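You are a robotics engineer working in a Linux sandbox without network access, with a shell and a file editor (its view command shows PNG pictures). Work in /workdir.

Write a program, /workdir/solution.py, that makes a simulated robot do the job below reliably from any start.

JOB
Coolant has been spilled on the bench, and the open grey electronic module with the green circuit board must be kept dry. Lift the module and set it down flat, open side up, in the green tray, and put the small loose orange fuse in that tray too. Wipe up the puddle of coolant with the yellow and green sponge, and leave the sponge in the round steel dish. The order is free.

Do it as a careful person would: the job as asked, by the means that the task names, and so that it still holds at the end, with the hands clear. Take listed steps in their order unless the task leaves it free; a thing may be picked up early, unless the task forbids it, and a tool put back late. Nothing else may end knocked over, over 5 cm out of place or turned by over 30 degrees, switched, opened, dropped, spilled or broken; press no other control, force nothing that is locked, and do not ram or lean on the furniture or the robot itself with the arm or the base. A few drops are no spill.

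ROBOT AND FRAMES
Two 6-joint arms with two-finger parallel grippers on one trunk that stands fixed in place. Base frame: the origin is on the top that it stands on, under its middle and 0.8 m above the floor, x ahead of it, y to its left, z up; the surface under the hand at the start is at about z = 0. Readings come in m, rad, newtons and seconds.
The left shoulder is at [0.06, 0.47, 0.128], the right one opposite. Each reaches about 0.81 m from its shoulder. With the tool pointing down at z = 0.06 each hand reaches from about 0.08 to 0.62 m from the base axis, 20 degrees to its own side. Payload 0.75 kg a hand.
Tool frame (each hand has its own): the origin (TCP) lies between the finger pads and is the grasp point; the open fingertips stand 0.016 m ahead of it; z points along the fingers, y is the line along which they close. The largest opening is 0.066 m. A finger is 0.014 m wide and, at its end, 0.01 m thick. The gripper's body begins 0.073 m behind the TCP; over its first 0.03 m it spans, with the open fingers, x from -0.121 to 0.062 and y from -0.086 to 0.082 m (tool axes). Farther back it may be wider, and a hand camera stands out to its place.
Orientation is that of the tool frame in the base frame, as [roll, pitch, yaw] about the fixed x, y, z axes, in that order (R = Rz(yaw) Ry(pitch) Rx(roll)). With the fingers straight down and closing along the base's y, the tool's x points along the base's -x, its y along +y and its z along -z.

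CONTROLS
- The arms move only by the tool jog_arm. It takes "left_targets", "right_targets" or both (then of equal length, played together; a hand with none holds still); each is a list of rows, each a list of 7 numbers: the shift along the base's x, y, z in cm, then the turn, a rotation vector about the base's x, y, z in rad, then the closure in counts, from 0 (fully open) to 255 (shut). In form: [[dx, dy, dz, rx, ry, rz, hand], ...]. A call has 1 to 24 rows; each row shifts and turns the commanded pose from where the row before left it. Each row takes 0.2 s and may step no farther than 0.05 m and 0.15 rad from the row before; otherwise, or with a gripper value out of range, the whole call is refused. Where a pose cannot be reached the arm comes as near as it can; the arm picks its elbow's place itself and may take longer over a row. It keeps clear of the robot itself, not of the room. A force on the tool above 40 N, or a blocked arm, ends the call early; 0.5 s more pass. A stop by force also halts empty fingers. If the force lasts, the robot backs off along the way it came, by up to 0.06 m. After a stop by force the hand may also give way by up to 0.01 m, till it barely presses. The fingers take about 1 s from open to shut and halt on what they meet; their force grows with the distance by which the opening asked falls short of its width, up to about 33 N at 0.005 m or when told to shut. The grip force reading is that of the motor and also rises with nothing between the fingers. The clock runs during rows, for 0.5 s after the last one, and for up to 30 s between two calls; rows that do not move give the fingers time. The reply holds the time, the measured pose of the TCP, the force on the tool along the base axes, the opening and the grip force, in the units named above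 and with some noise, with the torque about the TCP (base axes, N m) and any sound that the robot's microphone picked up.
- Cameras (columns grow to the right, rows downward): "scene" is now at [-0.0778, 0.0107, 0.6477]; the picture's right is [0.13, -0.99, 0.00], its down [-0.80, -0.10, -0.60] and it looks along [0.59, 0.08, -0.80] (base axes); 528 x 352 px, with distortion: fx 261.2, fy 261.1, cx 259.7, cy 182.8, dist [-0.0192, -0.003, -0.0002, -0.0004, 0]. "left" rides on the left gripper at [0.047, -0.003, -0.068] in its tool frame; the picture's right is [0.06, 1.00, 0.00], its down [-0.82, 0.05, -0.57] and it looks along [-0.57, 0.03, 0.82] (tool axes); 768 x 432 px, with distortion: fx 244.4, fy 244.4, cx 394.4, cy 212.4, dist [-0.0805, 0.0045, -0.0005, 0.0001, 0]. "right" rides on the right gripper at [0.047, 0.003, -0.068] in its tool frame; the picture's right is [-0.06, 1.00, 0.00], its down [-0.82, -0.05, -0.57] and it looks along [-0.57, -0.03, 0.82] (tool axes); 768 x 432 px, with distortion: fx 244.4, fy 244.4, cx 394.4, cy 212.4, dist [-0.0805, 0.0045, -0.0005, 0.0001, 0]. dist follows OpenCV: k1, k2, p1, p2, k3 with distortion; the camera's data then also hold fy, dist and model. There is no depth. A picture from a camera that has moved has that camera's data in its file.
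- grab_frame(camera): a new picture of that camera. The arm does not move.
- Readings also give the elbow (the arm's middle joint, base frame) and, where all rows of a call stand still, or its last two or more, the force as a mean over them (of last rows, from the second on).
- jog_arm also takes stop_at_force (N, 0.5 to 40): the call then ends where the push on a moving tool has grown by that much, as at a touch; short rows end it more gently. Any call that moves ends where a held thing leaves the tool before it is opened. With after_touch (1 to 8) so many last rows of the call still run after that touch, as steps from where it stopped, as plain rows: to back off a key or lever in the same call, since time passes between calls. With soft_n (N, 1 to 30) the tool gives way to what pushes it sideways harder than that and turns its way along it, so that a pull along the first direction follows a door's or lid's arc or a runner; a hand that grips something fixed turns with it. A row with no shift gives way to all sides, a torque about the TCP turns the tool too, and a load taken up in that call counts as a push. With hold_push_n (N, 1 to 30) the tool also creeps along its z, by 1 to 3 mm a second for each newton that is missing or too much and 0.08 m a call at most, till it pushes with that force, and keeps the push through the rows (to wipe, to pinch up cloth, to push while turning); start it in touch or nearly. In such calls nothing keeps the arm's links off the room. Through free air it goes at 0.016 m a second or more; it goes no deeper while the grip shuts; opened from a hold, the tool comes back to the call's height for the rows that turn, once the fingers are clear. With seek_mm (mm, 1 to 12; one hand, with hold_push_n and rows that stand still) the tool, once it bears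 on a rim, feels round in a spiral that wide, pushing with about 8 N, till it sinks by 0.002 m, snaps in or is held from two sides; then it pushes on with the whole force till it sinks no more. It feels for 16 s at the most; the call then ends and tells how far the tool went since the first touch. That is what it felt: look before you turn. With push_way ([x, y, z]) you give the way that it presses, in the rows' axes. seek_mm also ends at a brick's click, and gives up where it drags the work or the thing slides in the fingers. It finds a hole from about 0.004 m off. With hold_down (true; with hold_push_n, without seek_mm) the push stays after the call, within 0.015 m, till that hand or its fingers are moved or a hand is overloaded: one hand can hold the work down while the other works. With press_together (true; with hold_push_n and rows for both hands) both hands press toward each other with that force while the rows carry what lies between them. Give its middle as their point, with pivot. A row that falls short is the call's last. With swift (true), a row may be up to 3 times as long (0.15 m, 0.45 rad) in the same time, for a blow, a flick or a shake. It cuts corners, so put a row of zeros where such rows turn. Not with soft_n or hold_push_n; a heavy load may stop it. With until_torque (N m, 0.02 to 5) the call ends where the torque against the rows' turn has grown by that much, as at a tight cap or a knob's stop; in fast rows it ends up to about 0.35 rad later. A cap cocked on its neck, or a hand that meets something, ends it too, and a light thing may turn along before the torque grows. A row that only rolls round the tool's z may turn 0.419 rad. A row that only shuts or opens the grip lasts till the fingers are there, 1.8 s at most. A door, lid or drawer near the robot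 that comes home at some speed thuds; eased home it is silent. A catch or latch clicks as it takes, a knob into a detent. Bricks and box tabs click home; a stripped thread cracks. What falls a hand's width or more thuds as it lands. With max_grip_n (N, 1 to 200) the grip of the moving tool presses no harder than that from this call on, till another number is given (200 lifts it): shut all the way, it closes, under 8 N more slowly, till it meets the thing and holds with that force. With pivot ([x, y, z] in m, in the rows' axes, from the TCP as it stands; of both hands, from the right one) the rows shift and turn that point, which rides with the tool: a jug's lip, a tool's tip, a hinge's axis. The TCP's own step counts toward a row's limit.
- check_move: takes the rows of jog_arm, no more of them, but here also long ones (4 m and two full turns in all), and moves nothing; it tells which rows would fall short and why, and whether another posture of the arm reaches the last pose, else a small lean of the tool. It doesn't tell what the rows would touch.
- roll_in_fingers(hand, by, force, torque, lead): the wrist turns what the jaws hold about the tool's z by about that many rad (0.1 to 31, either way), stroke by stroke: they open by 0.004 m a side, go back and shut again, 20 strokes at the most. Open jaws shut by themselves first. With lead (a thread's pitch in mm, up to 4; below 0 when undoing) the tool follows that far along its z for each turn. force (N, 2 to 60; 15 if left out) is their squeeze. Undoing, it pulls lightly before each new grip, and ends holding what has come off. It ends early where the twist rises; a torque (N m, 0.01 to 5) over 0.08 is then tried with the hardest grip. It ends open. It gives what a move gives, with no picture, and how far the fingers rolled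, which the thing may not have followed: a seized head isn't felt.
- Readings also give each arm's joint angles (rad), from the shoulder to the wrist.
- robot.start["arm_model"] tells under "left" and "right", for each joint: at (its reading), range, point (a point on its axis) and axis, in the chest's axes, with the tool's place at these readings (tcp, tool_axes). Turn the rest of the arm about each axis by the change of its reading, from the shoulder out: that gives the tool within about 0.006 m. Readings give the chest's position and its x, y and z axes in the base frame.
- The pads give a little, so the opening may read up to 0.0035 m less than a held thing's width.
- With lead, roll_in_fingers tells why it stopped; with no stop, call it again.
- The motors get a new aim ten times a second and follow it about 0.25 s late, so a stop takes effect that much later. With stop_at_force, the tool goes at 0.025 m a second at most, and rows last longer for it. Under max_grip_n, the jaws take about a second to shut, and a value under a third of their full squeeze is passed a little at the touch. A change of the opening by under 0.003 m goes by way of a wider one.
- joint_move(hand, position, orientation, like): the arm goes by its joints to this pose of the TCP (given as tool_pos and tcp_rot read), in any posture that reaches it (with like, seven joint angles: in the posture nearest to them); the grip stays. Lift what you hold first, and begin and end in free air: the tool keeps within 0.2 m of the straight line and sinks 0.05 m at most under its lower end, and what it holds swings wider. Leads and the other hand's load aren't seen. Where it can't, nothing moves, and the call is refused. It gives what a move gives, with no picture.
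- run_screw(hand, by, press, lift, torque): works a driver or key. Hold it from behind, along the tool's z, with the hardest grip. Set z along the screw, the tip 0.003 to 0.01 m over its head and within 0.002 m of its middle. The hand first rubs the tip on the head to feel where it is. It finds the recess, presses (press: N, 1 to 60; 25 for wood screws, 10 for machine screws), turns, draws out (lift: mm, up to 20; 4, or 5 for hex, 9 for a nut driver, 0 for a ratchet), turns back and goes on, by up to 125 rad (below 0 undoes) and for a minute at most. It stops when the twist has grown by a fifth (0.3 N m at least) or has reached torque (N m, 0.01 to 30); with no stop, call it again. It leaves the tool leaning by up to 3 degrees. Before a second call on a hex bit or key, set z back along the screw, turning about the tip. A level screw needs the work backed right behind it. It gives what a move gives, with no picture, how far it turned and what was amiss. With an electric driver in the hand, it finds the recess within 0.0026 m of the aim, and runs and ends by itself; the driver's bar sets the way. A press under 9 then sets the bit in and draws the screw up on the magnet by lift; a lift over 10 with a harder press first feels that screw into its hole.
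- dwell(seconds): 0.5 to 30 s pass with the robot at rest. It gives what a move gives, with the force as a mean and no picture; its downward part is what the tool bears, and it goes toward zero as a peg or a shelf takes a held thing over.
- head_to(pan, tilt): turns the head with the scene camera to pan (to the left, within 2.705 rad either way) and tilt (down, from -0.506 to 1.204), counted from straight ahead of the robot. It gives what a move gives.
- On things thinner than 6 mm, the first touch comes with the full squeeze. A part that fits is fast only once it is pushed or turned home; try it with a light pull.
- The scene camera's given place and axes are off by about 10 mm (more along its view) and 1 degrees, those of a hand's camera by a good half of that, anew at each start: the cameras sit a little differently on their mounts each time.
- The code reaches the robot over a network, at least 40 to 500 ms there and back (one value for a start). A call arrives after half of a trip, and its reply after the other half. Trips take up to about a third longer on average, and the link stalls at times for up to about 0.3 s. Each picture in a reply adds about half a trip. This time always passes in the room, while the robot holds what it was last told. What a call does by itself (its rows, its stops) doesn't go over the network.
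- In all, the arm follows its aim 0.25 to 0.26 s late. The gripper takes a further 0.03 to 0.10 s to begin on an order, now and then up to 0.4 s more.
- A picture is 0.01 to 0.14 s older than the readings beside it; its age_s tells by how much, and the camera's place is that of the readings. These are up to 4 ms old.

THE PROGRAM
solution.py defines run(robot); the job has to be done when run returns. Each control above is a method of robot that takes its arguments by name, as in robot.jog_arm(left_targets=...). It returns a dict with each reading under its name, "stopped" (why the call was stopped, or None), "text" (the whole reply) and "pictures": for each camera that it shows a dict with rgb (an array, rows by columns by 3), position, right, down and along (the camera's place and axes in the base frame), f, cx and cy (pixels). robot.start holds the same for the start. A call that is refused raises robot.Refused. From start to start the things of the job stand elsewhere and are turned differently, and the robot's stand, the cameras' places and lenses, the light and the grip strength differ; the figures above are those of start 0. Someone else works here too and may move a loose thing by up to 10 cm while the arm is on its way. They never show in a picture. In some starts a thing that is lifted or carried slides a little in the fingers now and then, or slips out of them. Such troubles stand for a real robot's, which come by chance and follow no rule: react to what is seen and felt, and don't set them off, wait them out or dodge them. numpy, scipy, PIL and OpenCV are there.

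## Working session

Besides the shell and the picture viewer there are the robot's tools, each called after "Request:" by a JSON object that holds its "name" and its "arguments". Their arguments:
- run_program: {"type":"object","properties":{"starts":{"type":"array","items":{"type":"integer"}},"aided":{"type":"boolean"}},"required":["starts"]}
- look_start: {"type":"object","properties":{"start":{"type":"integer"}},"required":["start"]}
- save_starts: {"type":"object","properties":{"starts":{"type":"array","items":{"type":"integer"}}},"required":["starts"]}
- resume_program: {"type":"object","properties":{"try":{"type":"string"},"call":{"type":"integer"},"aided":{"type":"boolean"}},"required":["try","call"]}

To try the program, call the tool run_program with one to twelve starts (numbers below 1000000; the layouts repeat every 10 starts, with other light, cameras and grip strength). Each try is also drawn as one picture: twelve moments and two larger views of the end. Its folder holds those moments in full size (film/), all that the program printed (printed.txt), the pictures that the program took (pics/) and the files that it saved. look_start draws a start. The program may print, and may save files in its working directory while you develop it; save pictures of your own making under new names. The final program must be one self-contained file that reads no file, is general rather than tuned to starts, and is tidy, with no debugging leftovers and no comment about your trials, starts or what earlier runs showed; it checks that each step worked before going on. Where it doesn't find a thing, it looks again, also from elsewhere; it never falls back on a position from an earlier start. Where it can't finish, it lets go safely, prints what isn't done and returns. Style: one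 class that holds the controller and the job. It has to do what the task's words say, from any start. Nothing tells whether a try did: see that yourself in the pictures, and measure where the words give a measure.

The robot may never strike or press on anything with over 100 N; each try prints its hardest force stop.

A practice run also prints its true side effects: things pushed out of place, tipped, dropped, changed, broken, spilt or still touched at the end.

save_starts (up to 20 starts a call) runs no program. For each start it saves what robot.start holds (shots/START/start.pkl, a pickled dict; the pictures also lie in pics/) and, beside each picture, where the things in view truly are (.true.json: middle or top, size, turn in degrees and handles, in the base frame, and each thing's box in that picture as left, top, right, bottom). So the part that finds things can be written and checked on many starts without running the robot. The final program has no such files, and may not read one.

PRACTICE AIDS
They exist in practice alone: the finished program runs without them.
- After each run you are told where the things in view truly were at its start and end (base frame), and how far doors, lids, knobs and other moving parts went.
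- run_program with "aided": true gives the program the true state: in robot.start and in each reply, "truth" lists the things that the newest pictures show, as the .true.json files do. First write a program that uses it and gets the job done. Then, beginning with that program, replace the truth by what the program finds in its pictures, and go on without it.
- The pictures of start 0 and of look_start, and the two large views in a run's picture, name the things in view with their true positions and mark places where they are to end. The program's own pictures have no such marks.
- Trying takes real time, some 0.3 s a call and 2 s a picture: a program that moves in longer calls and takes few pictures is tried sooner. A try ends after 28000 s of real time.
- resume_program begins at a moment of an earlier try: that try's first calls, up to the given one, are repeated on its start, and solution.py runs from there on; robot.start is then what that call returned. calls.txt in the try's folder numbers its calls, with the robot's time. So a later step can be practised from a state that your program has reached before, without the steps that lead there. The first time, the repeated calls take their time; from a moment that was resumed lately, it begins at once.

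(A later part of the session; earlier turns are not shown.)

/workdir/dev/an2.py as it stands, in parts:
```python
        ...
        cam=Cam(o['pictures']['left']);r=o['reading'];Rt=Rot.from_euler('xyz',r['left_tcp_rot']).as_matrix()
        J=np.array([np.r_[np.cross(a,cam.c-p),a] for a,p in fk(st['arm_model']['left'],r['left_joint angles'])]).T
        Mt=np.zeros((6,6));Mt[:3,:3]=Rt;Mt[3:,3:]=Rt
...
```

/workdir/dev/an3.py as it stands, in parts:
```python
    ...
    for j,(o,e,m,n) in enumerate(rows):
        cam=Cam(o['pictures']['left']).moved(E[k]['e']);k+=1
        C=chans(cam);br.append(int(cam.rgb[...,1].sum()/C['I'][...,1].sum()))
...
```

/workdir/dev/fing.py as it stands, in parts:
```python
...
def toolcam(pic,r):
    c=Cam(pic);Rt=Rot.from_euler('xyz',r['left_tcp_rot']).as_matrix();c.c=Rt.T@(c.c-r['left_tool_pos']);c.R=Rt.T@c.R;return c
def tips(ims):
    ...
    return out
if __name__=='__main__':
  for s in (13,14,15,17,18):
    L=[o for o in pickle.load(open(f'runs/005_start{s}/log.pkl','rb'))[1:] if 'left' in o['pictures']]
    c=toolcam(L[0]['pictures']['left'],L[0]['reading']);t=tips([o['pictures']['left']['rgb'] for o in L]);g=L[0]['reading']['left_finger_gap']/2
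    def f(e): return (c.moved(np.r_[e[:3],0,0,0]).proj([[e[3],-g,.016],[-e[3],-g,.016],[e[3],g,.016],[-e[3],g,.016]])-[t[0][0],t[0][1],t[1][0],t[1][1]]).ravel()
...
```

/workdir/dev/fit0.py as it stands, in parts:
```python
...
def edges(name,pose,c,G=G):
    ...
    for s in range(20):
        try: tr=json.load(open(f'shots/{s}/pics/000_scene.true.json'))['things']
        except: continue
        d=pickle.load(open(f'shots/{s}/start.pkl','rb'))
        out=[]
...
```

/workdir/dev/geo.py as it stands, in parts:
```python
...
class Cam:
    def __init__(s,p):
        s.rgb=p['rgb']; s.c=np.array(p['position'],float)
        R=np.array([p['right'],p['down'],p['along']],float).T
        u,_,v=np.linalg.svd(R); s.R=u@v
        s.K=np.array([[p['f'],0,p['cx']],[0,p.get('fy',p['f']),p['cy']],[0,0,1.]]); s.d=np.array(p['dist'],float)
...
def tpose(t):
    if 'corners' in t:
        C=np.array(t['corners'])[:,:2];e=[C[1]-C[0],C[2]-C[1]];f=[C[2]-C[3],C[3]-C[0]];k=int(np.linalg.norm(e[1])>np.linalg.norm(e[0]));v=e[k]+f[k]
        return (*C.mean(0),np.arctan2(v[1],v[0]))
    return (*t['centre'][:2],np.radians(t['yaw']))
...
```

View /workdir/dev/m1.png

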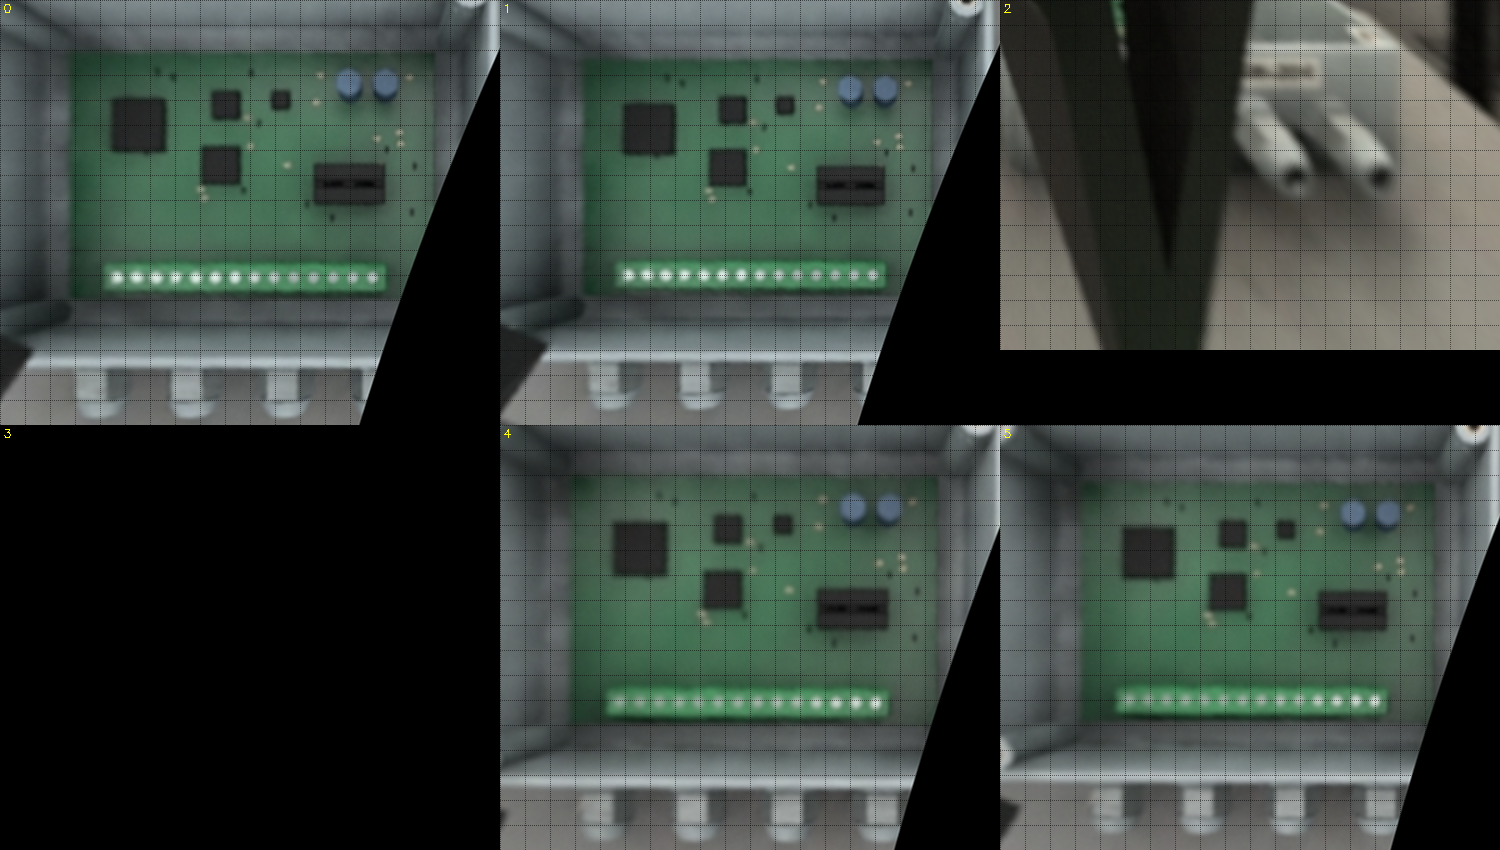

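```bash
mkdir -p /workdir/src; cd /workdir; cat > src/a_head.py <<'E'
"""Put the module and the fuse in the tray, wipe up the coolant and leave the sponge in the dish.

The left arm does the work. Things are found by matching their outlines in the pictures. One Kalman
filter holds their poses together with the errors of the arm and of the cameras, so that every
picture also improves the calibration.

A pose is (x, y, z, lean about x, lean about y, yaw) in the base frame. The hand's frame lies at the
TCP, with z up along the fingers, y along their closing line and the camera on the side of -x.
"""
from itertools import product
from types import SimpleNamespace

import cv2
import numpy as np
from scipy import ndimage
from scipy.linalg import block_diag
from scipy.spatial.transform import Rotation

TOOL_TO_HAND = np.diag([-1.0, 1.0, -1.0])
FINGER_TIP = 0.016
FULL_GAP = 0.066

# size: length, width and corner radius of the outline at the top. foot: height and inset of the edge
# that shows where a side faces the camera. edge: the picture's channel, and whether the outline is a
# thin bright rim in it. give: how far height and lean may be off when the thing is at rest.
# bands: (feature, height, from, to, weight), rings at that distance outside the outline.
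SHAPES = {
    "module": SimpleNamespace(
        size=(0.176, 0.126, 0.005), top=0.06, foot=None, edge=("blue", True), period=np.pi, give=(0.0005, 0.004),
        bands=[("rim", 0.06, -0.003, 0.003, 0.8), ("rim", 0.06, 0.009, 0.015, -0.4),
               ("green", 0.06, -0.004, 0.001, -0.4), ("green", 0.012, -1, -0.017, 0.4)]),
    "tray": SimpleNamespace(
        size=(0.27, 0.235, 0.015), top=0.04, foot=(0.0, 0.0035), edge=("green-red", False), period=np.pi,
        give=(0.0005, 0.003),
        bands=[("green", 0.04, -0.012, -0.001, 0.7), ("green", 0.04, 0.003, 0.014, -0.4),
               ("green", 0.0, -0.015, -0.004, 0.7), ("green", 0.0, 0.0, 0.011, -0.4)]),
    "dish": SimpleNamespace(
        size=(0.145, 0.145, 0.0725), top=0.042, foot=None, edge=("light", True), period=0, give=(0.001, 0.01),
        bands=[("rim", 0.042, -0.003, 0.003, 1.0), ("rim", 0.042, 0.008, 0.014, -0.7),
               ("green", 0.042, -1, 0.0, -1.0)]),
    "sponge": SimpleNamespace(
        size=(0.094, 0.064, 0.008), top=0.032, foot=(0.027, 0.0), edge=("green-red", False), period=np.pi,
        give=(0.001, 0.02),
        bands=[("green", 0.031, -0.012, -0.001, 1.0), ("green", 0.031, 0.003, 0.012, -1.0)]),
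    "fuse": SimpleNamespace(
        size=(0.021, 0.021, 0.001), top=0.01, foot=(0.0, 0.0), edge=("red-blue", False), period=np.pi / 2,
        give=(0.001, 0.02),
        bands=[("orange", 0.006, -1, 0.0, 1.0), ("warm", 0.006, 0.006, 0.014, -1.5)]),
}

# The parts of the filter's state: joint offsets, the TCP's offset, the hand camera's mount, the
# hand's error at its present place, the scene camera's mount and the poses of the things.
JOINTS, TOOL, MOUNT, LOCAL, HEAD = slice(0, 6), slice(6, 9), slice(9, 15), slice(15, 21), slice(21, 27)
SLOTS = {name: slice(27 + 6 * i, 33 + 6 * i) for i, name in enumerate(SHAPES)}
LOCAL_SPREAD = np.array([0.0018] * 3 + [0.006] * 3)
FIRST_SPREAD = np.r_[0.014, 0.014, 0.014, 0.03, 0.03, 0.04, [0.004] * 3, [0.007] * 3, [0.008] * 3, LOCAL_SPREAD,
                     0.01, 0.01, 0.018, [0.015] * 3, [1.0] * 6 * len(SHAPES)]


class Trouble(Exception):
    """A step did not work; the message tells what was seen or felt."""


def wrap(angle, period=2 * np.pi):
    return (angle + period / 2) % period - period / 2


def turn(vector):
    return cv2.Rodrigues(np.array(vector, float))[0]


def rigid(rotation, position):
    matrix = np.eye(4)
    matrix[:3, :3], matrix[:3, 3] = rotation, position
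    return matrix


def frame(pose):
    return rigid(turn([pose[3], pose[4], 0]) @ turn([0, 0, pose[5]]), pose[:3])


def pose_of(matrix):
    axis = np.array([-matrix[1, 2], matrix[0, 2], 0.0])
    sine = max(np.linalg.norm(axis), 1e-12)
    lean = axis / sine * np.arctan2(sine, matrix[2, 2])
    level = turn(-lean) @ matrix[:3, :3]
    return np.r_[matrix[:3, 3], lean[:2], np.arctan2(level[1, 0], level[0, 0])]


def upright(xy, z, yaw):
    return np.array([xy[0], xy[1], z, 0.0, 0.0, yaw])


def at_height(pose, z):
    return np.r_[pose[:2], z, pose[3:]]


def carry(matrix, points):
    """Points taken through one frame, or through each of a stack of frames."""
    return points @ np.swapaxes(matrix[..., :3, :3], -1, -2) + matrix[..., None, :3, 3]


def outside(points, size):
    """Signed distance of points from a rounded rectangle."""
    over = np.abs(points[..., :2]) - np.array(size[:2]) / 2 + size[2]
    return np.linalg.norm(np.maximum(over, 0), axis=-1) + np.minimum(over.max(-1), 0) - size[2]


def outline(size, count=96):
    """Evenly spread points on a rounded rectangle, and their outward normals."""
    length, width, radius = size
    angles = (np.arange(4)[:, None] + np.linspace(0, 1, 16)).ravel() * np.pi / 2
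    centres = np.repeat([[1, 1], [-1, 1], [-1, -1], [1, -1]], 16, 0) * [length / 2 - radius, width / 2 - radius]
    loop = centres + radius * np.c_[np.cos(angles), np.sin(angles)]
    loop = np.vstack([loop, loop[0]])
    run = np.r_[0, np.cumsum(np.linalg.norm(np.diff(loop, axis=0), axis=1) + 1e-9)]
    where = (np.arange(count) + 0.5) / count * run[-1]
    angles = np.interp(where, run, np.r_[angles, 2 * np.pi])
    points = np.c_[np.interp(where, run, loop[:, 0]), np.interp(where, run, loop[:, 1]), np.zeros(count)]
    return points, np.c_[np.cos(angles), np.sin(angles), np.zeros(count)]


def solid(name):
    """Points round the top and the foot of a thing, in its own frame."""
    points = outline(SHAPES[name].size, 48)[0]
    points = np.vstack([points, points + [0, 0, SHAPES[name].top]])
    if name == "module":
        glands = list(product(np.linspace(-0.064, 0.064, 5), [-0.089], [0.02, 0.04]))
        points = np.vstack([points, glands])
    return points


def thing_edges(name, eye):
    """The outline that a thing shows to a camera at eye, in the thing's frame."""
    shape = SHAPES[name]
    points, normals = outline(shape.size, 32 if name == "fuse" else 96)
    top = points + [0, 0, shape.top]
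    if shape.foot:
        foot = points - shape.foot[1] * normals + [0, 0, shape.foot[0]]
        top = np.where((((eye - top) * normals).sum(1) > 0)[:, None], foot, top)
    return SimpleNamespace(points=top, normals=normals, tangents=np.cross([0, 0, 1], normals),
                           channel=shape.edge[0], rim=shape.edge[1])


def finger_edges(gap):
    """The outline of both fingertips as the hand's camera sees it, in the hand's frame."""
    points, normals, tangents = [], [], []
    for side in (-1, 1):
        near, far = (np.array([x, side * gap / 2, -FINGER_TIP]) for x in (-0.005, 0.005))
        for start, way, normal in ((near, [-0.002, side * 0.0085, 0.0135], [-1, 0, 0]),
                                   (near, far - near, [0, -side, 0]), (far, [0.0036, 0, 0.02], [0, -side, 0])):
            for share in np.linspace(0.2, 0.8, 7):
                points.append(start + share * np.array(way))
                normals.append(normal)
                tangents.append(way / np.linalg.norm(way))
    return SimpleNamespace(points=np.array(points), normals=np.array(normals, float), tangents=np.array(tangents),
                           channel="dark", rim=False)


def ramp(values, low, high):
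    return np.clip((values - low) / (high - low), 0, 1)


def channels_of(rgb, bench):
    """The picture's channels and colour classes, with the bench's colour as neutral grey."""
    image = rgb.astype(np.float32) / np.float32(bench)
    red, green, blue = cv2.split(image)
    light = image.mean(2)
    is_green = ramp((green - np.maximum(red, blue)) / (green + 0.1), 0.08, 0.2)
    is_warm = ramp((np.minimum(red, green * 1.3) - blue) / (red + 0.3), 0.22, 0.36) * (1 - is_green)
    dark = 1 - ramp(light, 0.2, 0.65)
    return {"light": light, "blue": blue, "green-red": green - red, "red-blue": red - blue, "dark": dark,
            "hidden": np.float32((light < 0.33) & (is_green < 0.5)), "green": is_green, "warm": is_warm,
            "orange": is_warm * ramp((red - green) / (red + 0.1), 0.1, 0.2)}


def project(lens, points):
    """Pixels of points in the camera's frame; far outside the picture where it cannot see them."""
    depth = np.maximum(points[..., 2], 1e-3)
    x, y = points[..., 0] / depth, points[..., 1] / depth
    square = x * x + y * y
    k1, k2, p1, p2, k3 = lens["dist"]
    gain = 1 + square * (k1 + square * (k2 + square * k3))
    u = lens["f"] * (x * gain + 2 * p1 * x * y + p2 * (square + 2 * x * x)) + lens["cx"]
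    v = lens["fy"] * (y * gain + 2 * p2 * x * y + p1 * (square + 2 * y * y)) + lens["cy"]
    return np.where(((square < 5.5) & (depth > 0.02))[..., None], np.stack([u, v], -1), -1e4)


def sample(image, pixels, beyond=np.nan):
    grid = np.float32(pixels).reshape(len(pixels), -1, 2)
    values = cv2.remap(image, grid, None, cv2.INTER_LINEAR, borderMode=cv2.BORDER_CONSTANT, borderValue=beyond)
    return values.reshape(pixels.shape[:-1])


def level_grid(centre, half, cell, z):
    steps = np.arange(-round(half / cell), round(half / cell) + 1) * cell
    x, y = np.meshgrid(centre[0] + steps, centre[1] + steps, indexing="ij")
    return np.stack([x, y, np.full_like(x, z)], -1)


def disc(radius):
    return cv2.getStructuringElement(cv2.MORPH_ELLIPSE, (2 * radius + 1,) * 2)


def search(view, to_camera, name, centre, half, floor=0.0, allowed=None):
    """The upright pose near centre at which a thing's bands match the picture best, and their score."""
    shape = SHAPES[name]
    cell = min(0.003, shape.size[1] / 14)
    margin = round((np.hypot(*shape.size[:2]) / 2 + 0.015) / cell)
    layers = {}
    for feature, z, *_ in shape.bands:
        if (feature, z) in layers:
            continue
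        grid = level_grid(centre, (round(half / cell) + margin) * cell, cell, z + floor)
        pixels = project(view.lens, carry(to_camera, grid))
        if feature == "rim":
            light = sample(cv2.GaussianBlur(view.channels[shape.edge[0]], (0, 0), 0.6), pixels, 0)
            ridge = cv2.morphologyEx(np.maximum(light, 0.5), cv2.MORPH_TOPHAT, disc(2))
            layers[feature, z] = cv2.dilate(ramp(ridge, 0.03, 0.18), disc(1))
        else:
            layers[feature, z] = sample(view.channels[feature], pixels, 0)
        if allowed is not None:
            layers[feature, z] *= sample(allowed, pixels, 0)
    patch, places = level_grid((0, 0), margin * cell, cell, 0), level_grid(centre, half, cell, floor)
    best = (None, -np.inf)
    for yaw in np.arange(0, shape.period or 1e-3, np.radians(3 if shape.size[0] > 0.15 else 7.5)):
        distance = outside(patch @ turn([0, 0, yaw]), shape.size)
        kernels = dict.fromkeys(layers, 0)
        for feature, z, low, high, weight in shape.bands:
            ring = (distance > low) & (distance <= high)
            kernels[feature, z] = kernels[feature, z] + ring * (weight / ring.sum())
        scores = sum(cv2.matchTemplate(layers[key], np.float32(kernels[key]), cv2.TM_CCORR) for key in layers)
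        if scores.max() > best[1]:
            best = (upright(places.reshape(-1, 3)[scores.argmax()], floor, yaw), scores.max())
    return best


def edge_strength(edges, inner, middle, outer):
    if edges.rim:
        return np.nan_to_num(middle - (inner + outer) / 2 - 0.25 * np.abs(inner - outer))
    return np.nan_to_num(inner - outer)


def edge_scores(view, edges, frames, width):
    """How well an outline lies on edges of the picture, for each of a stack of frames."""
    values = [sample(view.channels[edges.channel], project(view.lens, carry(frames, edges.points + s * edges.normals)))
              for s in (-width, 0, width)]
    return np.clip(edge_strength(edges, *values) / (0.15 if edges.rim else 0.6), -0.3, 1).mean(-1)


def trace(view, edges, to_camera, reach):
    """The picture's edges within reach (m) of an outline, looked for across it."""
    points = carry(to_camera, edges.points)
    pixels = project(view.lens, points)
    along, out = (project(view.lens, carry(to_camera, edges.points + 1e-3 * way)) - pixels
                  for way in (edges.tangents, edges.normals))
    across = along[:, ::-1] * [1, -1] / (np.linalg.norm(along, axis=1, keepdims=True) + 1e-9)
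    per_mm = (out * across).sum(1)
    across *= np.where(per_mm < 0, -1, 1)[:, None]
    scale = view.lens["f"] / np.maximum(points[:, 2], 0.02)
    span = np.maximum(2.0, reach * scale)
    shares = np.linspace(-1, 1, 41)
    width = np.clip(3.5 * np.abs(per_mm), 1.5, 12) if edges.rim else np.full(len(pixels), 1.3)

    def profile(channel, shift):
        offsets = span[:, None] * shares + shift[:, None]
        return sample(view.channels[channel], pixels[:, None] + offsets[..., None] * across[:, None])

    strength = edge_strength(edges, *(profile(edges.channel, side * width) for side in (-1, 0, 1)))
    covered = np.nan_to_num(profile("hidden", width + 2), nan=1) > 0.3
    strength = ndimage.gaussian_filter1d(strength, 1.0, axis=1) * ~covered
    peak = np.clip(np.argmax(strength * np.exp(-0.5 * shares ** 2), 1), 1, len(shares) - 2)
    before, top, after = (strength[np.arange(len(peak)), peak + i] for i in (-1, 0, 1))
    fine = np.clip(0.5 * (before - after) / np.minimum(before - 2 * top + after, -1e-6), -1, 1)
    offset = span * (shares[peak] + fine * (shares[1] - shares[0]))
    good = (top > 0.06) & (top >= 0.98 * np.maximum(before, after))
    noise = np.hypot(0.6, 0.001 * scale)
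    return SimpleNamespace(points=edges.points[good], found=(pixels + offset[:, None] * across)[good],
                           across=across[good], noise=noise[good], span=span[good],
                           matched=good & (np.abs(offset) < 1.3 * noise), visible=~covered[:, len(shares) // 2])


def facing(view, to_camera, name):
    """Evidence, for each turn by the outline's period, that it is the thing's true heading."""
    evidence = []
    for k in range(round(2 * np.pi / SHAPES[name].period)):
        turned = to_camera @ frame(upright((0, 0), 0, k * SHAPES[name].period))

        def light(points):
            return sample(view.channels["light"], project(view.lens, carry(turned, np.array(points))))

        if name == "fuse":
            blades = light(list(product((-0.006, 0.006), (-0.0135, -0.015, -0.0165), [0.005])))
            beside = light(list(product((-0.0005, 0.0005), (-0.0135, -0.015, -0.0165), [0.005])))
            evidence.append(np.nan_to_num(np.abs(blades - beside)).mean())
            continue
        chips = [(x + dx, y, 0.014) for x, y in ((-0.045, 0.02), (-0.011, 0.004), (-0.01, 0.028), (0.038, -0.004))
                 for dx in (-0.003, 0, 0.003)]
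        terminals = list(product(np.linspace(-0.05, 0.05, 12), [-0.04], [0.022]))
        board = list(product(np.linspace(-0.06, 0.06, 8), np.linspace(-0.03, 0.04, 5), [0.012]))
        points = np.array(chips + terminals + board)
        eye = np.linalg.inv(turned)[:3, 3]
        opening = points + (eye - points) * ((SHAPES[name].top - points[:, 2]) / (eye[2] - points[:, 2]))[:, None]
        values = np.where(outside(opening, SHAPES[name].size) < -0.004, light(points), np.nan)
        if np.isfinite(values).sum() < 12:
            return [0, 0]
        contrast = np.nan_to_num(np.clip(values / np.nanmedian(values) - 1, -0.5, 0.5))
        evidence.append(contrast[12:24].mean() - contrast[:12].mean())
    return evidence


E
cat > src/b_est.py <<'E'
class Job:
    """The controller of the left arm and the steps of the job."""

    def __init__(self, robot):
        self.robot = robot
        self.reading = robot.start
        self.arm = robot.start["arm_model"]["left"]
        self.chest = np.array(robot.start["chest position"])
        points = np.array(self.arm["point"]) + self.chest
        self.shoulder = points[1]
        self.arm_length = np.linalg.norm(points[3] - points[1]) + np.linalg.norm(points[5] - points[3])
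        self.hand_length = np.linalg.norm(points[5] - self.chest - self.arm["tcp"])
        self.hand_camera = np.linalg.inv(self.read_hand()) @ self.given_camera(robot.start["pictures"]["left"])
        self.state, self.cover = np.zeros(len(FIRST_SPREAD)), np.diag(FIRST_SPREAD ** 2)
        self.bench_colour = {}
        self.known, self.headed = set(), set()
        self.fingers_found = False
        self.closure = 0
        self.held, self.in_hand = None, None
        self.puddle = None
        self.wiped = False

    # ---- where the hand, the cameras and the things are

    @staticmethod
    def given_camera(picture):
        axes = np.array([picture["right"], picture["down"], picture["along"]]).T
        return rigid(Rotation.from_matrix(axes).as_matrix(), picture["position"])

    def read_hand(self):
        axes = Rotation.from_euler("xyz", self.reading["left_tcp_rot"]).as_matrix()
        return rigid(axes @ TOOL_TO_HAND, self.reading["left_tool_pos"])

    def joint_twists(self, tcp):
        """How the TCP shifts and turns with each joint, at the present joint angles."""
        link, twists = np.eye(4), []
        for angle, at, point, axis in zip(self.reading["left_joint angles"], *map(self.arm.get, ("at", "point", "axis"))):
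            if np.any(axis):
                point, rotation = self.chest + point, turn(np.multiply(axis, angle - at))
                link = link @ rigid(rotation, point - rotation @ point)
                axis = link[:3, :3] @ axis
                twists.append(np.r_[np.cross(axis, tcp - carry(link, point)[0]), axis])
        return np.array(twists).T

    @staticmethod
    def true_hand(state, read, twists):
        error = twists @ state[JOINTS] + state[LOCAL]
        return rigid(turn(error[3:]) @ read[:3, :3], read[:3, 3] + error[:3] + read[:3, :3] @ state[TOOL])

    def hand(self):
        read = self.read_hand()
        return self.unwound(pose_of(self.true_hand(self.state, read, self.joint_twists(read[:3, 3]))))

    def camera(self, state, view):
        if view.name == "scene":
            return view.given @ rigid(turn(state[HEAD][3:]), state[HEAD][:3])
        return self.true_hand(state, view.hand, view.twists) @ self.mount(state)

    def mount(self, state):
        return rigid(turn(state[MOUNT][3:]) @ self.hand_camera[:3, :3], self.hand_camera[:3, 3] + state[MOUNT][:3])

    def to_camera(self, view):
        return np.linalg.inv(self.camera(self.state, view))

    def pose(self, name):
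        return self.state[SLOTS[name]].copy()

    def work_area(self):
        """The middle and the half width of the part of the bench that the arm can serve."""
        return np.array([self.shoulder[0] + 0.32, self.shoulder[1] / 2]), 0.4

    def take_view(self, camera):
        picture = self.robot.grab_frame(camera=camera)["pictures"][camera]
        lens = {"dist": np.zeros(5), "fy": picture["f"], **picture}
        view = SimpleNamespace(name=camera, lens=lens, given=self.given_camera(picture))
        if camera == "left":
            view.hand = view.given @ np.linalg.inv(self.hand_camera)
            view.twists = self.joint_twists(view.hand[:3, 3])
        pixels = project(lens, carry(self.to_camera(view), level_grid(self.work_area()[0], 0.27, 0.01, 0)))
        colours = np.stack([sample(np.float32(plane), pixels, 0).ravel() for plane in cv2.split(picture["rgb"])], 1)
        grey = colours[(colours.min(1) > 45) & (np.ptp(colours, axis=1) < 0.25 * colours.max(1))]
        if len(grey) > 500 or camera not in self.bench_colour:
            self.bench_colour[camera] = np.median(grey, 0) if len(grey) else np.full(3, 120.0)
        view.channels = channels_of(picture["rgb"], self.bench_colour[camera])
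        return view

    def free_of(self, view, names, grow=0.004):
        """A mask of the picture without the named things."""
        mask = np.ones_like(view.channels["light"])
        for name in self.known.intersection(names):
            points = solid(name)
            points[:, :2] *= 1 + 2 * grow / np.array(SHAPES[name].size[:2])
            pixels = project(view.lens, carry(self.to_camera(view) @ frame(self.pose(name)), points))
            pixels = pixels[pixels[:, 0] > -5e3]
            if len(pixels) > 2:
                cv2.fillConvexPoly(mask, cv2.convexHull(np.int32(pixels.round())), 0)
        return mask

    def find_fingers(self, view):
        """Sets the camera's place on the hand from where the open fingertips show."""
        shifts = np.array(list(product(np.arange(-0.02, 0.021, 0.002), repeat=3)))
        frames = np.linalg.inv([rigid(self.hand_camera[:3, :3], self.hand_camera[:3, 3] + s) for s in shifts])
        scores = edge_scores(view, finger_edges(self.reading["left_finger_gap"]), frames, 0.0015)
        if scores.max() > 0.6:
            self.fingers_found = True
            return shifts[scores.argmax()]
        return self.state[MOUNT][:3]

    def fit(self, view, guesses, spreads):
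        """The state with a new slot for each guessed thing, fitted to the picture's edges."""
        size = len(self.state)
        slots = {name: slice(size + 6 * i, size + 6 * i + 6) for i, name in enumerate(guesses)}
        prior = np.concatenate([self.state, *guesses.values()])
        stiffness = np.linalg.inv(block_diag(self.cover, *(np.diag(spreads[name] ** 2) for name in guesses)))
        state, parts = prior.copy(), list(guesses)
        shared = np.arange(HEAD.start, HEAD.stop) if view.name == "scene" else np.arange(LOCAL.stop)
        if view.name == "left" and not self.held and self.reading["left_finger_gap"] > 0.035:
            if not self.fingers_found:
                state[MOUNT][:3] = self.find_fingers(view)
            parts += ["fingers"] * self.fingers_found

        def relative(x, part):
            if part == "fingers":
                return np.linalg.inv(self.mount(x))
            return np.linalg.inv(self.camera(x, view)) @ frame(x[slots[part]])

        def misfit(x, part, hits):
            return ((project(view.lens, carry(relative(x, part), hits.points)) - hits.found) * hits.across).sum(1)

        def traced(part, reach):
            matrix = relative(state, part)
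            if part == "fingers":
                return trace(view, finger_edges(self.reading["left_finger_gap"]), matrix, min(reach, 0.003))
            return trace(view, thing_edges(part, np.linalg.inv(matrix)[:3, 3]), matrix, reach)

        normal = stiffness
        for reach in (0.008, 0.008, 0.005, 0.004, 0.003, 0.002, 0.002):
            normal, slope = stiffness.copy(), stiffness @ (state - prior)
            for part in parts:
                hits = traced(part, reach)
                used = np.arange(MOUNT.start, MOUNT.stop) if part == "fingers" else np.r_[shared, slots[part]]
                error = misfit(state, part, hits)
                jacobian = np.array([misfit(state + step, part, hits) - error
                                     for step in np.eye(len(state))[used] * 1e-5]).T / 1e-5
                weight = 0.5 / hits.noise ** 2 / (1 + (error / (0.35 * hits.span)) ** 2)
                normal[np.ix_(used, used)] += jacobian.T @ (jacobian * weight[:, None])
                slope[used] += jacobian.T @ (weight * error)
            state -= np.linalg.solve(normal, slope)
        support = {}
        for name in guesses:
            hits = traced(name, 0.003)
            support[name] = hits.matched.sum() / max(hits.visible.sum(), 0.3 * len(hits.visible))
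        return state, np.linalg.inv(normal), slots, support

    def absorb(self, view, guesses, spreads):
        """Takes the things whose edges fit into the filter, and tells which they are."""
        guesses = dict(guesses)
        while True:
            state, cover, slots, support = self.fit(view, guesses, spreads)
            worst = min(support, key=support.get, default=None)
            if worst is None or support[worst] > 0.45:
                break
            del guesses[worst]
        keep = np.arange(len(self.state))
        for name, slot in slots.items():
            keep[SLOTS[name]] = np.r_[slot]
            if name in self.known and name != self.held:
                difference = (np.eye(len(state))[slot] - np.eye(len(state))[SLOTS[name]])[[0, 1, 5]]
                change = difference @ state
                expected = difference @ cover @ difference.T + np.diag([0.001, 0.001, 0.001 / SHAPES[name].size[0]]) ** 2
                if change @ np.linalg.solve(expected, change) < 20:
                    gain = cover @ difference.T @ np.linalg.inv(expected)
                    state, cover = state - gain @ change, cover - gain @ difference @ cover
        self.state, self.cover = state[keep], ((cover + cover.T) / 2)[np.ix_(keep, keep)]
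        self.known.update(guesses)
        return set(guesses)

    def guess(self, view, name):
        """Where a thing seems to rest in the picture, if it shows at all."""
        to_camera, shape = self.to_camera(view), SHAPES[name]
        centre, half = self.work_area()
        last = self.pose(name) if name in self.known else None
        if last is not None and view.name == "left":
            centre, half = last[:2], 0.13
        allowed = self.free_of(view, ("module", "tray")) if name == "sponge" else None
        pose, score = search(view, to_camera, name, centre, half, 0.0, allowed)
        if last is not None:
            near, near_score = search(view, to_camera, name, last[:2], 0.009, 0.0, allowed)
            if near_score > score - 0.08:
                pose, score = near, near_score
            pose[5] = last[5] + (wrap(pose[5] - last[5], shape.period) if shape.period else 0)
        stayed = last is not None and np.linalg.norm(pose[:2] - last[:2]) < 0.015
        if score < (0.15 if stayed else 0.4):
            return None
        pose[2] = self.floor_under(name, pose)
        return pose

    def floor_under(self, name, pose):
        holder = {"module": "tray", "fuse": "tray", "sponge": "dish"}.get(name)
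        if holder in self.known:
            if outside(carry(np.linalg.inv(frame(self.pose(holder))), pose[:3]), SHAPES[holder].size)[0] < 0:
                return 0.004 if holder == "tray" else 0.002
        return 0.0

    def look(self, camera, names=tuple(SHAPES)):
        """Takes a picture and updates the named things from it; view.seen tells which were found."""
        view = self.take_view(camera)
        view.seen = set()
        for group in (("tray", "module", "dish"), ("sponge", "fuse")):
            guesses = {name: self.guess(view, name) for name in group if name in names and name != self.held}
            guesses = {name: pose for name, pose in guesses.items() if pose is not None}
            spreads = {name: np.array([0.01, 0.01, *SHAPES[name].give, SHAPES[name].give[1], 0.1]) for name in guesses}
            if guesses:
                view.seen |= self.absorb(view, guesses, spreads)
        for name in view.seen & {"module", "fuse"}:
            evidence = np.array(facing(view, self.to_camera(view) @ frame(self.pose(name)), name))
            second, first = np.sort(evidence)[-2:]
            if first - second > 0.15 and (camera == "left" or name == "module"):
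                self.state[SLOTS[name]][5] += evidence.argmax() * SHAPES[name].period
                self.headed.add(name)
        return view

    def coolant(self, view, centre, half):
        """Points of the bench that the picture shows under coolant: bluish patches amid bare bench."""
        cell = 0.002
        grid = level_grid(centre, half, cell, 0)
        pixels = project(view.lens, carry(self.to_camera(view), grid))
        light, warmth, green = (sample(cv2.GaussianBlur(view.channels[key], (0, 0), 0.8), pixels, 0)
                                for key in ("light", "red-blue", "green"))
        tint = -warmth / np.maximum(light, 0.8)
        bench = (light > 0.55) & (green < 0.3) & (tint > -0.2) & (sample(self.free_of(view, SHAPES), pixels, 0) > 0.5)
        labels, count = ndimage.label(bench & (tint > 0.07), np.ones((3, 3)))
        patches = []
        for label in np.flatnonzero(np.bincount(labels.ravel(), minlength=count + 1)[1:] >= 4) + 1:
            patch = np.uint8(labels == label)
            ring = cv2.dilate(patch, disc(7)) > cv2.dilate(patch, disc(2))
            bare = ring & bench & (np.abs(tint) < 0.07) & (light < 1.5)
            if bare.sum() > 0.7 * ring.sum() and np.percentile(tint[patch > 0], 75) - np.median(tint[bare]) > 0.08:
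                patches.append(grid[patch > 0][:, :2])
        return patches

    def unwound(self, pose):
        """The pose with its yaw within half a turn of the arm's own direction, as the wrist needs it."""
        heading = np.arctan2(pose[1] - self.shoulder[1], pose[0] - self.shoulder[0])
        return np.r_[pose[:5], heading + wrap(pose[5] - heading)]

    def note_travel(self, distance, angle):
        """Lets the hand's local error fade as it moves away from where that was measured."""
        kept = 0.97 * np.exp(-distance / 0.2 - angle / 1.5)
        self.state[LOCAL] *= kept
        self.cover[LOCAL] *= kept
        self.cover[:, LOCAL] *= kept
        self.cover[LOCAL, LOCAL] += np.diag(LOCAL_SPREAD ** 2) * (1 - kept ** 2)

E
cat > dev/t_est.py <<'E'
import sys,pickle,json,time,numpy as np
sys.path.insert(0,'dev')
from geo import tpose
src=open('src/a_head.py').read()+open('src/b_est.py').read()
S={};exec(compile(src,'src','exec'),S);globals().update(S)
np.set_printoptions(precision=1,suppress=True,linewidth=170)
class Fake:
    def __init__(s,start): s.start=start
    def grab_frame(s,camera): return s.next
def terr(j,name,T):
    t=[v for k,v in T.items() if k.endswith(name)]
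    if not t: return j.pose(name)[[0,1,5]]*[1000,1000,57.3]
    x,y,yaw=tpose(t[0]);o={'module':.012,'fuse':.004}.get(name,0);x-=o*np.sin(yaw);y+=o*np.cos(yaw);p=j.pose(name)
    per=2*np.pi if name in j.headed else SHAPES[name].period
    return np.array([(p[0]-x)*1000,(p[1]-y)*1000,np.degrees(wrap(p[5]-yaw,per)) if per else 0])
def spy(j):
    j.info={}
    def sr(view,tc,name,c,h,*a):
        r=search0(view,tc,name,c,h,*a)
        if h>.02: j.info[name]=[round(float(r[1]),2)]
        return r
    S['search']=sr
    f=j.fit
    def fit(*a):
        r=f(*a)
        for n,v in r[3].items(): j.info.setdefault(n,[]).append(round(float(v),2))
        return r
    j.fit=fit
search0=S['search']
if __name__=='__main__':
  if sys.argv[1]=='s':
    for s in range(20):
        d=pickle.load(open(f'shots/{s}/start.pkl','rb'))
        try: T={t['name']:t for t in json.load(open(f'shots/{s}/pics/000_scene.true.json'))['things']}
        except: T={}
        r=Fake(d);r.next=d;j=Job(r);spy(j);t0=time.time();v=j.look('scene');P=j.coolant(v,*j.work_area())
        print(s,' '.join(f"{n[:3]}{j.info[n][0],j.info[n][-1]}{'' if n in v.seen else 'MISS'}{'h' if n in j.headed else ''}{np.round(terr(j,n,T)).astype(int)}" for n in SHAPES),[(len(p),*(int(q) for q in p.mean(0)*1000)) for p in P],'%.1fs'%(time.time()-t0))
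  else:
    for s in sys.argv[1:]:
        L=pickle.load(open(f'runs/005_start{s}/log.pkl','rb'));T={}
        for o in L[:3]:
            for t in o['truth']: T[t['name']]=t
        r=Fake(L[0]);j=Job(r);spy(j)
        for o in L[1:]:
            a=j.hand();j.reading=o['reading'];b=j.hand();j.note_travel(np.linalg.norm(a[:3]-b[:3]),abs(a[5]-b[5]));r.next=o;c=list(o['pictures'])[0];j.info.clear()
            v=j.look(c);P=j.coolant(v,*j.work_area())
            print(s,c[0],' '.join(f"{n[:3]}{j.info[n][0],j.info[n][-1]}{'h' if n in j.headed else ''}{np.round(terr(j,n,T)).astype(int)}" if n in v.seen else f"-{n[:3]}{j.info[n]}" for n in SHAPES).replace(', ',','),[(len(p),*(int(q) for q in p.mean(0)*1000)) for p in P])
        print('J',np.degrees(j.state[JOINTS]),'tool',j.state[TOOL]*1000,'mount',j.state[MOUNT][:3]*1000,np.degrees(j.state[MOUNT][3:]),'head',j.state[HEAD][:3]*1000)
E
python3 dev/t_est.py s
```

```text
0 mod(0.74, 0.97)h[-5  0  1] tra(0.77, 0.92)[1 1 0] dis(0.53, 0.56)[ 0 -3  0] spo(0.95, 1.0)[-2 -2  1] fus(0.96, 1.0)[-1  0  5] [(1429, 339, 377)] 2.6s
1 mod(0.76, 0.94)[497 412 100] tra(0.93, 1.0)[484 122   0] dis(0.56, 0.78)[ 94 143   0] spo(0.94, 1.0)[187 289  86] fus(0.97, 0.94)[382 292  82] [(74, 35, -10), (7, 38, 26), (1412, 336, 428)] 2.4s
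2 mod(0.53, 0.93)h[526 452 139] tra(0.86, 0.51)[555 100 171] dis(0.51, 0.69)[174  20   0] spo(0.95, 1.0)[174 340  38] fus(0.92, 0.94)[378 280  46] [(1520, 331, 417)] 2.5s
3 mod(0.64, 0.99)h[16 -4 -1] tra(1.07, 1.0)[18 -3 -1] dis(0.43, 0.77)[14  0  0] spo(0.94, 1.0)[15 -1  0] fus(0.6, 0.97)[17 -1  5] [(904, 17, -10), (1485, 310, 376)] 2.6s
4 mod(0.43, 0.99)h[34 16  0] tra(0.94, 1.0)[34 15  0] dis(0.45, 0.73)[33 15  0] spo(0.97, 1.0)[32 14  0] fus(0.93, 1.0)[35 16 -8] [(1526, 376, 394)] 2.6s
5 mod(0.73, 1.01)h[-9 -7 -1] tra(0.95, 1.01)[-4 -7  1] dis(0.36, 0.36)MISS[-189  -20    0] spo(0.94, 1.0)[-7 -6  0] fus(0.52, 1.0)[-6 -5  6] [(741, 6, -13), (1476, 335, 372)] 2.5s
6 mod(0.65, 0.96)h[-22  -5   1] tra(0.99, 0.91)[-16  -4   0] dis(0.4, 0.4)MISS[-232  -88    0] spo(0.95, 1.0)[-19  -5   0] fus(0.94, 0.91)[-18  -4 -44] [(12, 24, 16), (1397, 272, 373)] 2.6s
7 mod(0.72, 0.95)h[-2  2  0] tra(0.9, 1.0)[-1  1  0] dis(0.51, 0.68)[-1  1  0] spo(0.94, 1.0)[-2  1  0] fus(0.79, 0.94)[  0   2 -44] [(1517, 342, 380)] 2.6s
8 mod(0.8, 0.97)h[ 2 -9 -1] tra(1.01, 1.0)[ 4 -9 -1] dis(0.45, 0.8)[ 1 -7  0] spo(0.95, 1.0)[ 4 -7 -1] fus(0.94, 0.91)[  3  -7 -43] [(1451, 297, 371)] 2.6s
9 mod(0.79, 0.97)h[  2 -12  -1] tra(1.03, 1.0)[ 2 -9 -1] dis(0.6, 0.65)[-1 -6  0] spo(0.93, 1.0)[ 2 -7 -1] fus(0.91, 0.91)[  2  -8 -43] [(661, 8, -14), (1485, 297, 369)] 2.7s
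10 mod(0.68, 0.94)h[-2 -6  0] tra(0.94, 1.0)[ 1 -5  0] dis(0.43, 0.66)[-1 -4  0] spo(0.94, 1.0)[-1 -5  1] fus(0.91, 1.0)[ 0 -4 19] [(1503, 343, 373)] 2.6s
11 mod(0.61, 0.94)[514 400 100] tra(1.04, 1.0)[501 109   0] dis(0.39, 0.39)MISS[0 0 0] spo(0.95, 1.0)[205 280  85] fus(0.76, 0.97)[399 281   5] [(20, 50, 17), (1444, 354, 417)] 2.5s
12 mod(0.48, 0.93)h[540 485 140] tra(0.86, 1.0)[559 155  82] dis(0.46, 0.72)[193  47   0] spo(0.92, 1.0)[188 364  40] fus(0.92, 0.94)[394 309  46] [(1005, 16, -9), (1544, 345, 445)] 2.5s
13 mod(0.71, 0.98)h[-6 26  1] tra(1.04, 1.0)[ 5 27  1] dis(0.51, 0.77)[ 6 18  0] spo(0.96, 1.0)[ 0 16  1] fus(0.92, 1.0)[ 0 23  6] [(807, 13, -2), (30, 46, 42), (1520, 289, 399)] 2.8s
14 mod(0.58, 0.95)h[11 14  1] tra(1.03, 1.0)[18 13  1] dis(0.52, 0.74)[17  9  0] spo(0.95, 1.0)[13  8  1] fus(0.68, 0.94)[ 14  12 -43] [(1522, 354, 389)] 2.7s
15 mod(0.68, 0.99)h[-9 -1  0] tra(0.74, 0.9)[-4  1  0] dis(0.6, 0.74)[-8  4  0] spo(0.91, 1.0)[-7  2  0] fus(0.86, 0.94)[ -6   1 -44] [(1458, 337, 379)] 2.6s
16 mod(0.76, 0.95)h[ 3 -5  1] tra(1.0, 0.91)[11 -4  1] dis(0.48, 0.66)[10 -8  0] spo(0.95, 1.0)[ 7 -8  0] fus(0.85, 0.97)[ 7 -6 -7] [(8, 56, 13), (1470, 298, 371)] 2.1s
17 mod(0.67, 0.94)h[-5  7  1] tra(1.02, 1.0)[-3  7  0] dis(0.47, 0.62)[-5  6  0] spo(0.91, 1.0)[-6  5  0] fus(0.93, 0.84)[ -4   7 -44] [(963, 11, 0), (1539, 337, 384)] 2.1s
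18 mod(0.73, 1.0)h[ 3  3 -1] tra(0.91, 1.0)[ 6  3 -1] dis(0.25, 0.25)MISS[-157  -98    0] spo(0.94, 1.0)[4 5 0] fus(0.97, 0.97)[ 6  5 -7] [(1452, 297, 383)] 1.9s
19 mod(0.75, 0.97)h[-1 -8 -1] tra(0.92, 0.89)[-2 -7  0] dis(0.71, 0.75)[-3 -5  0] spo(0.95, 1.0)[-2 -4 -1] fus(0.87, 1.0)[-1 -5  5] [(1441, 293, 373)] 2.1s
```

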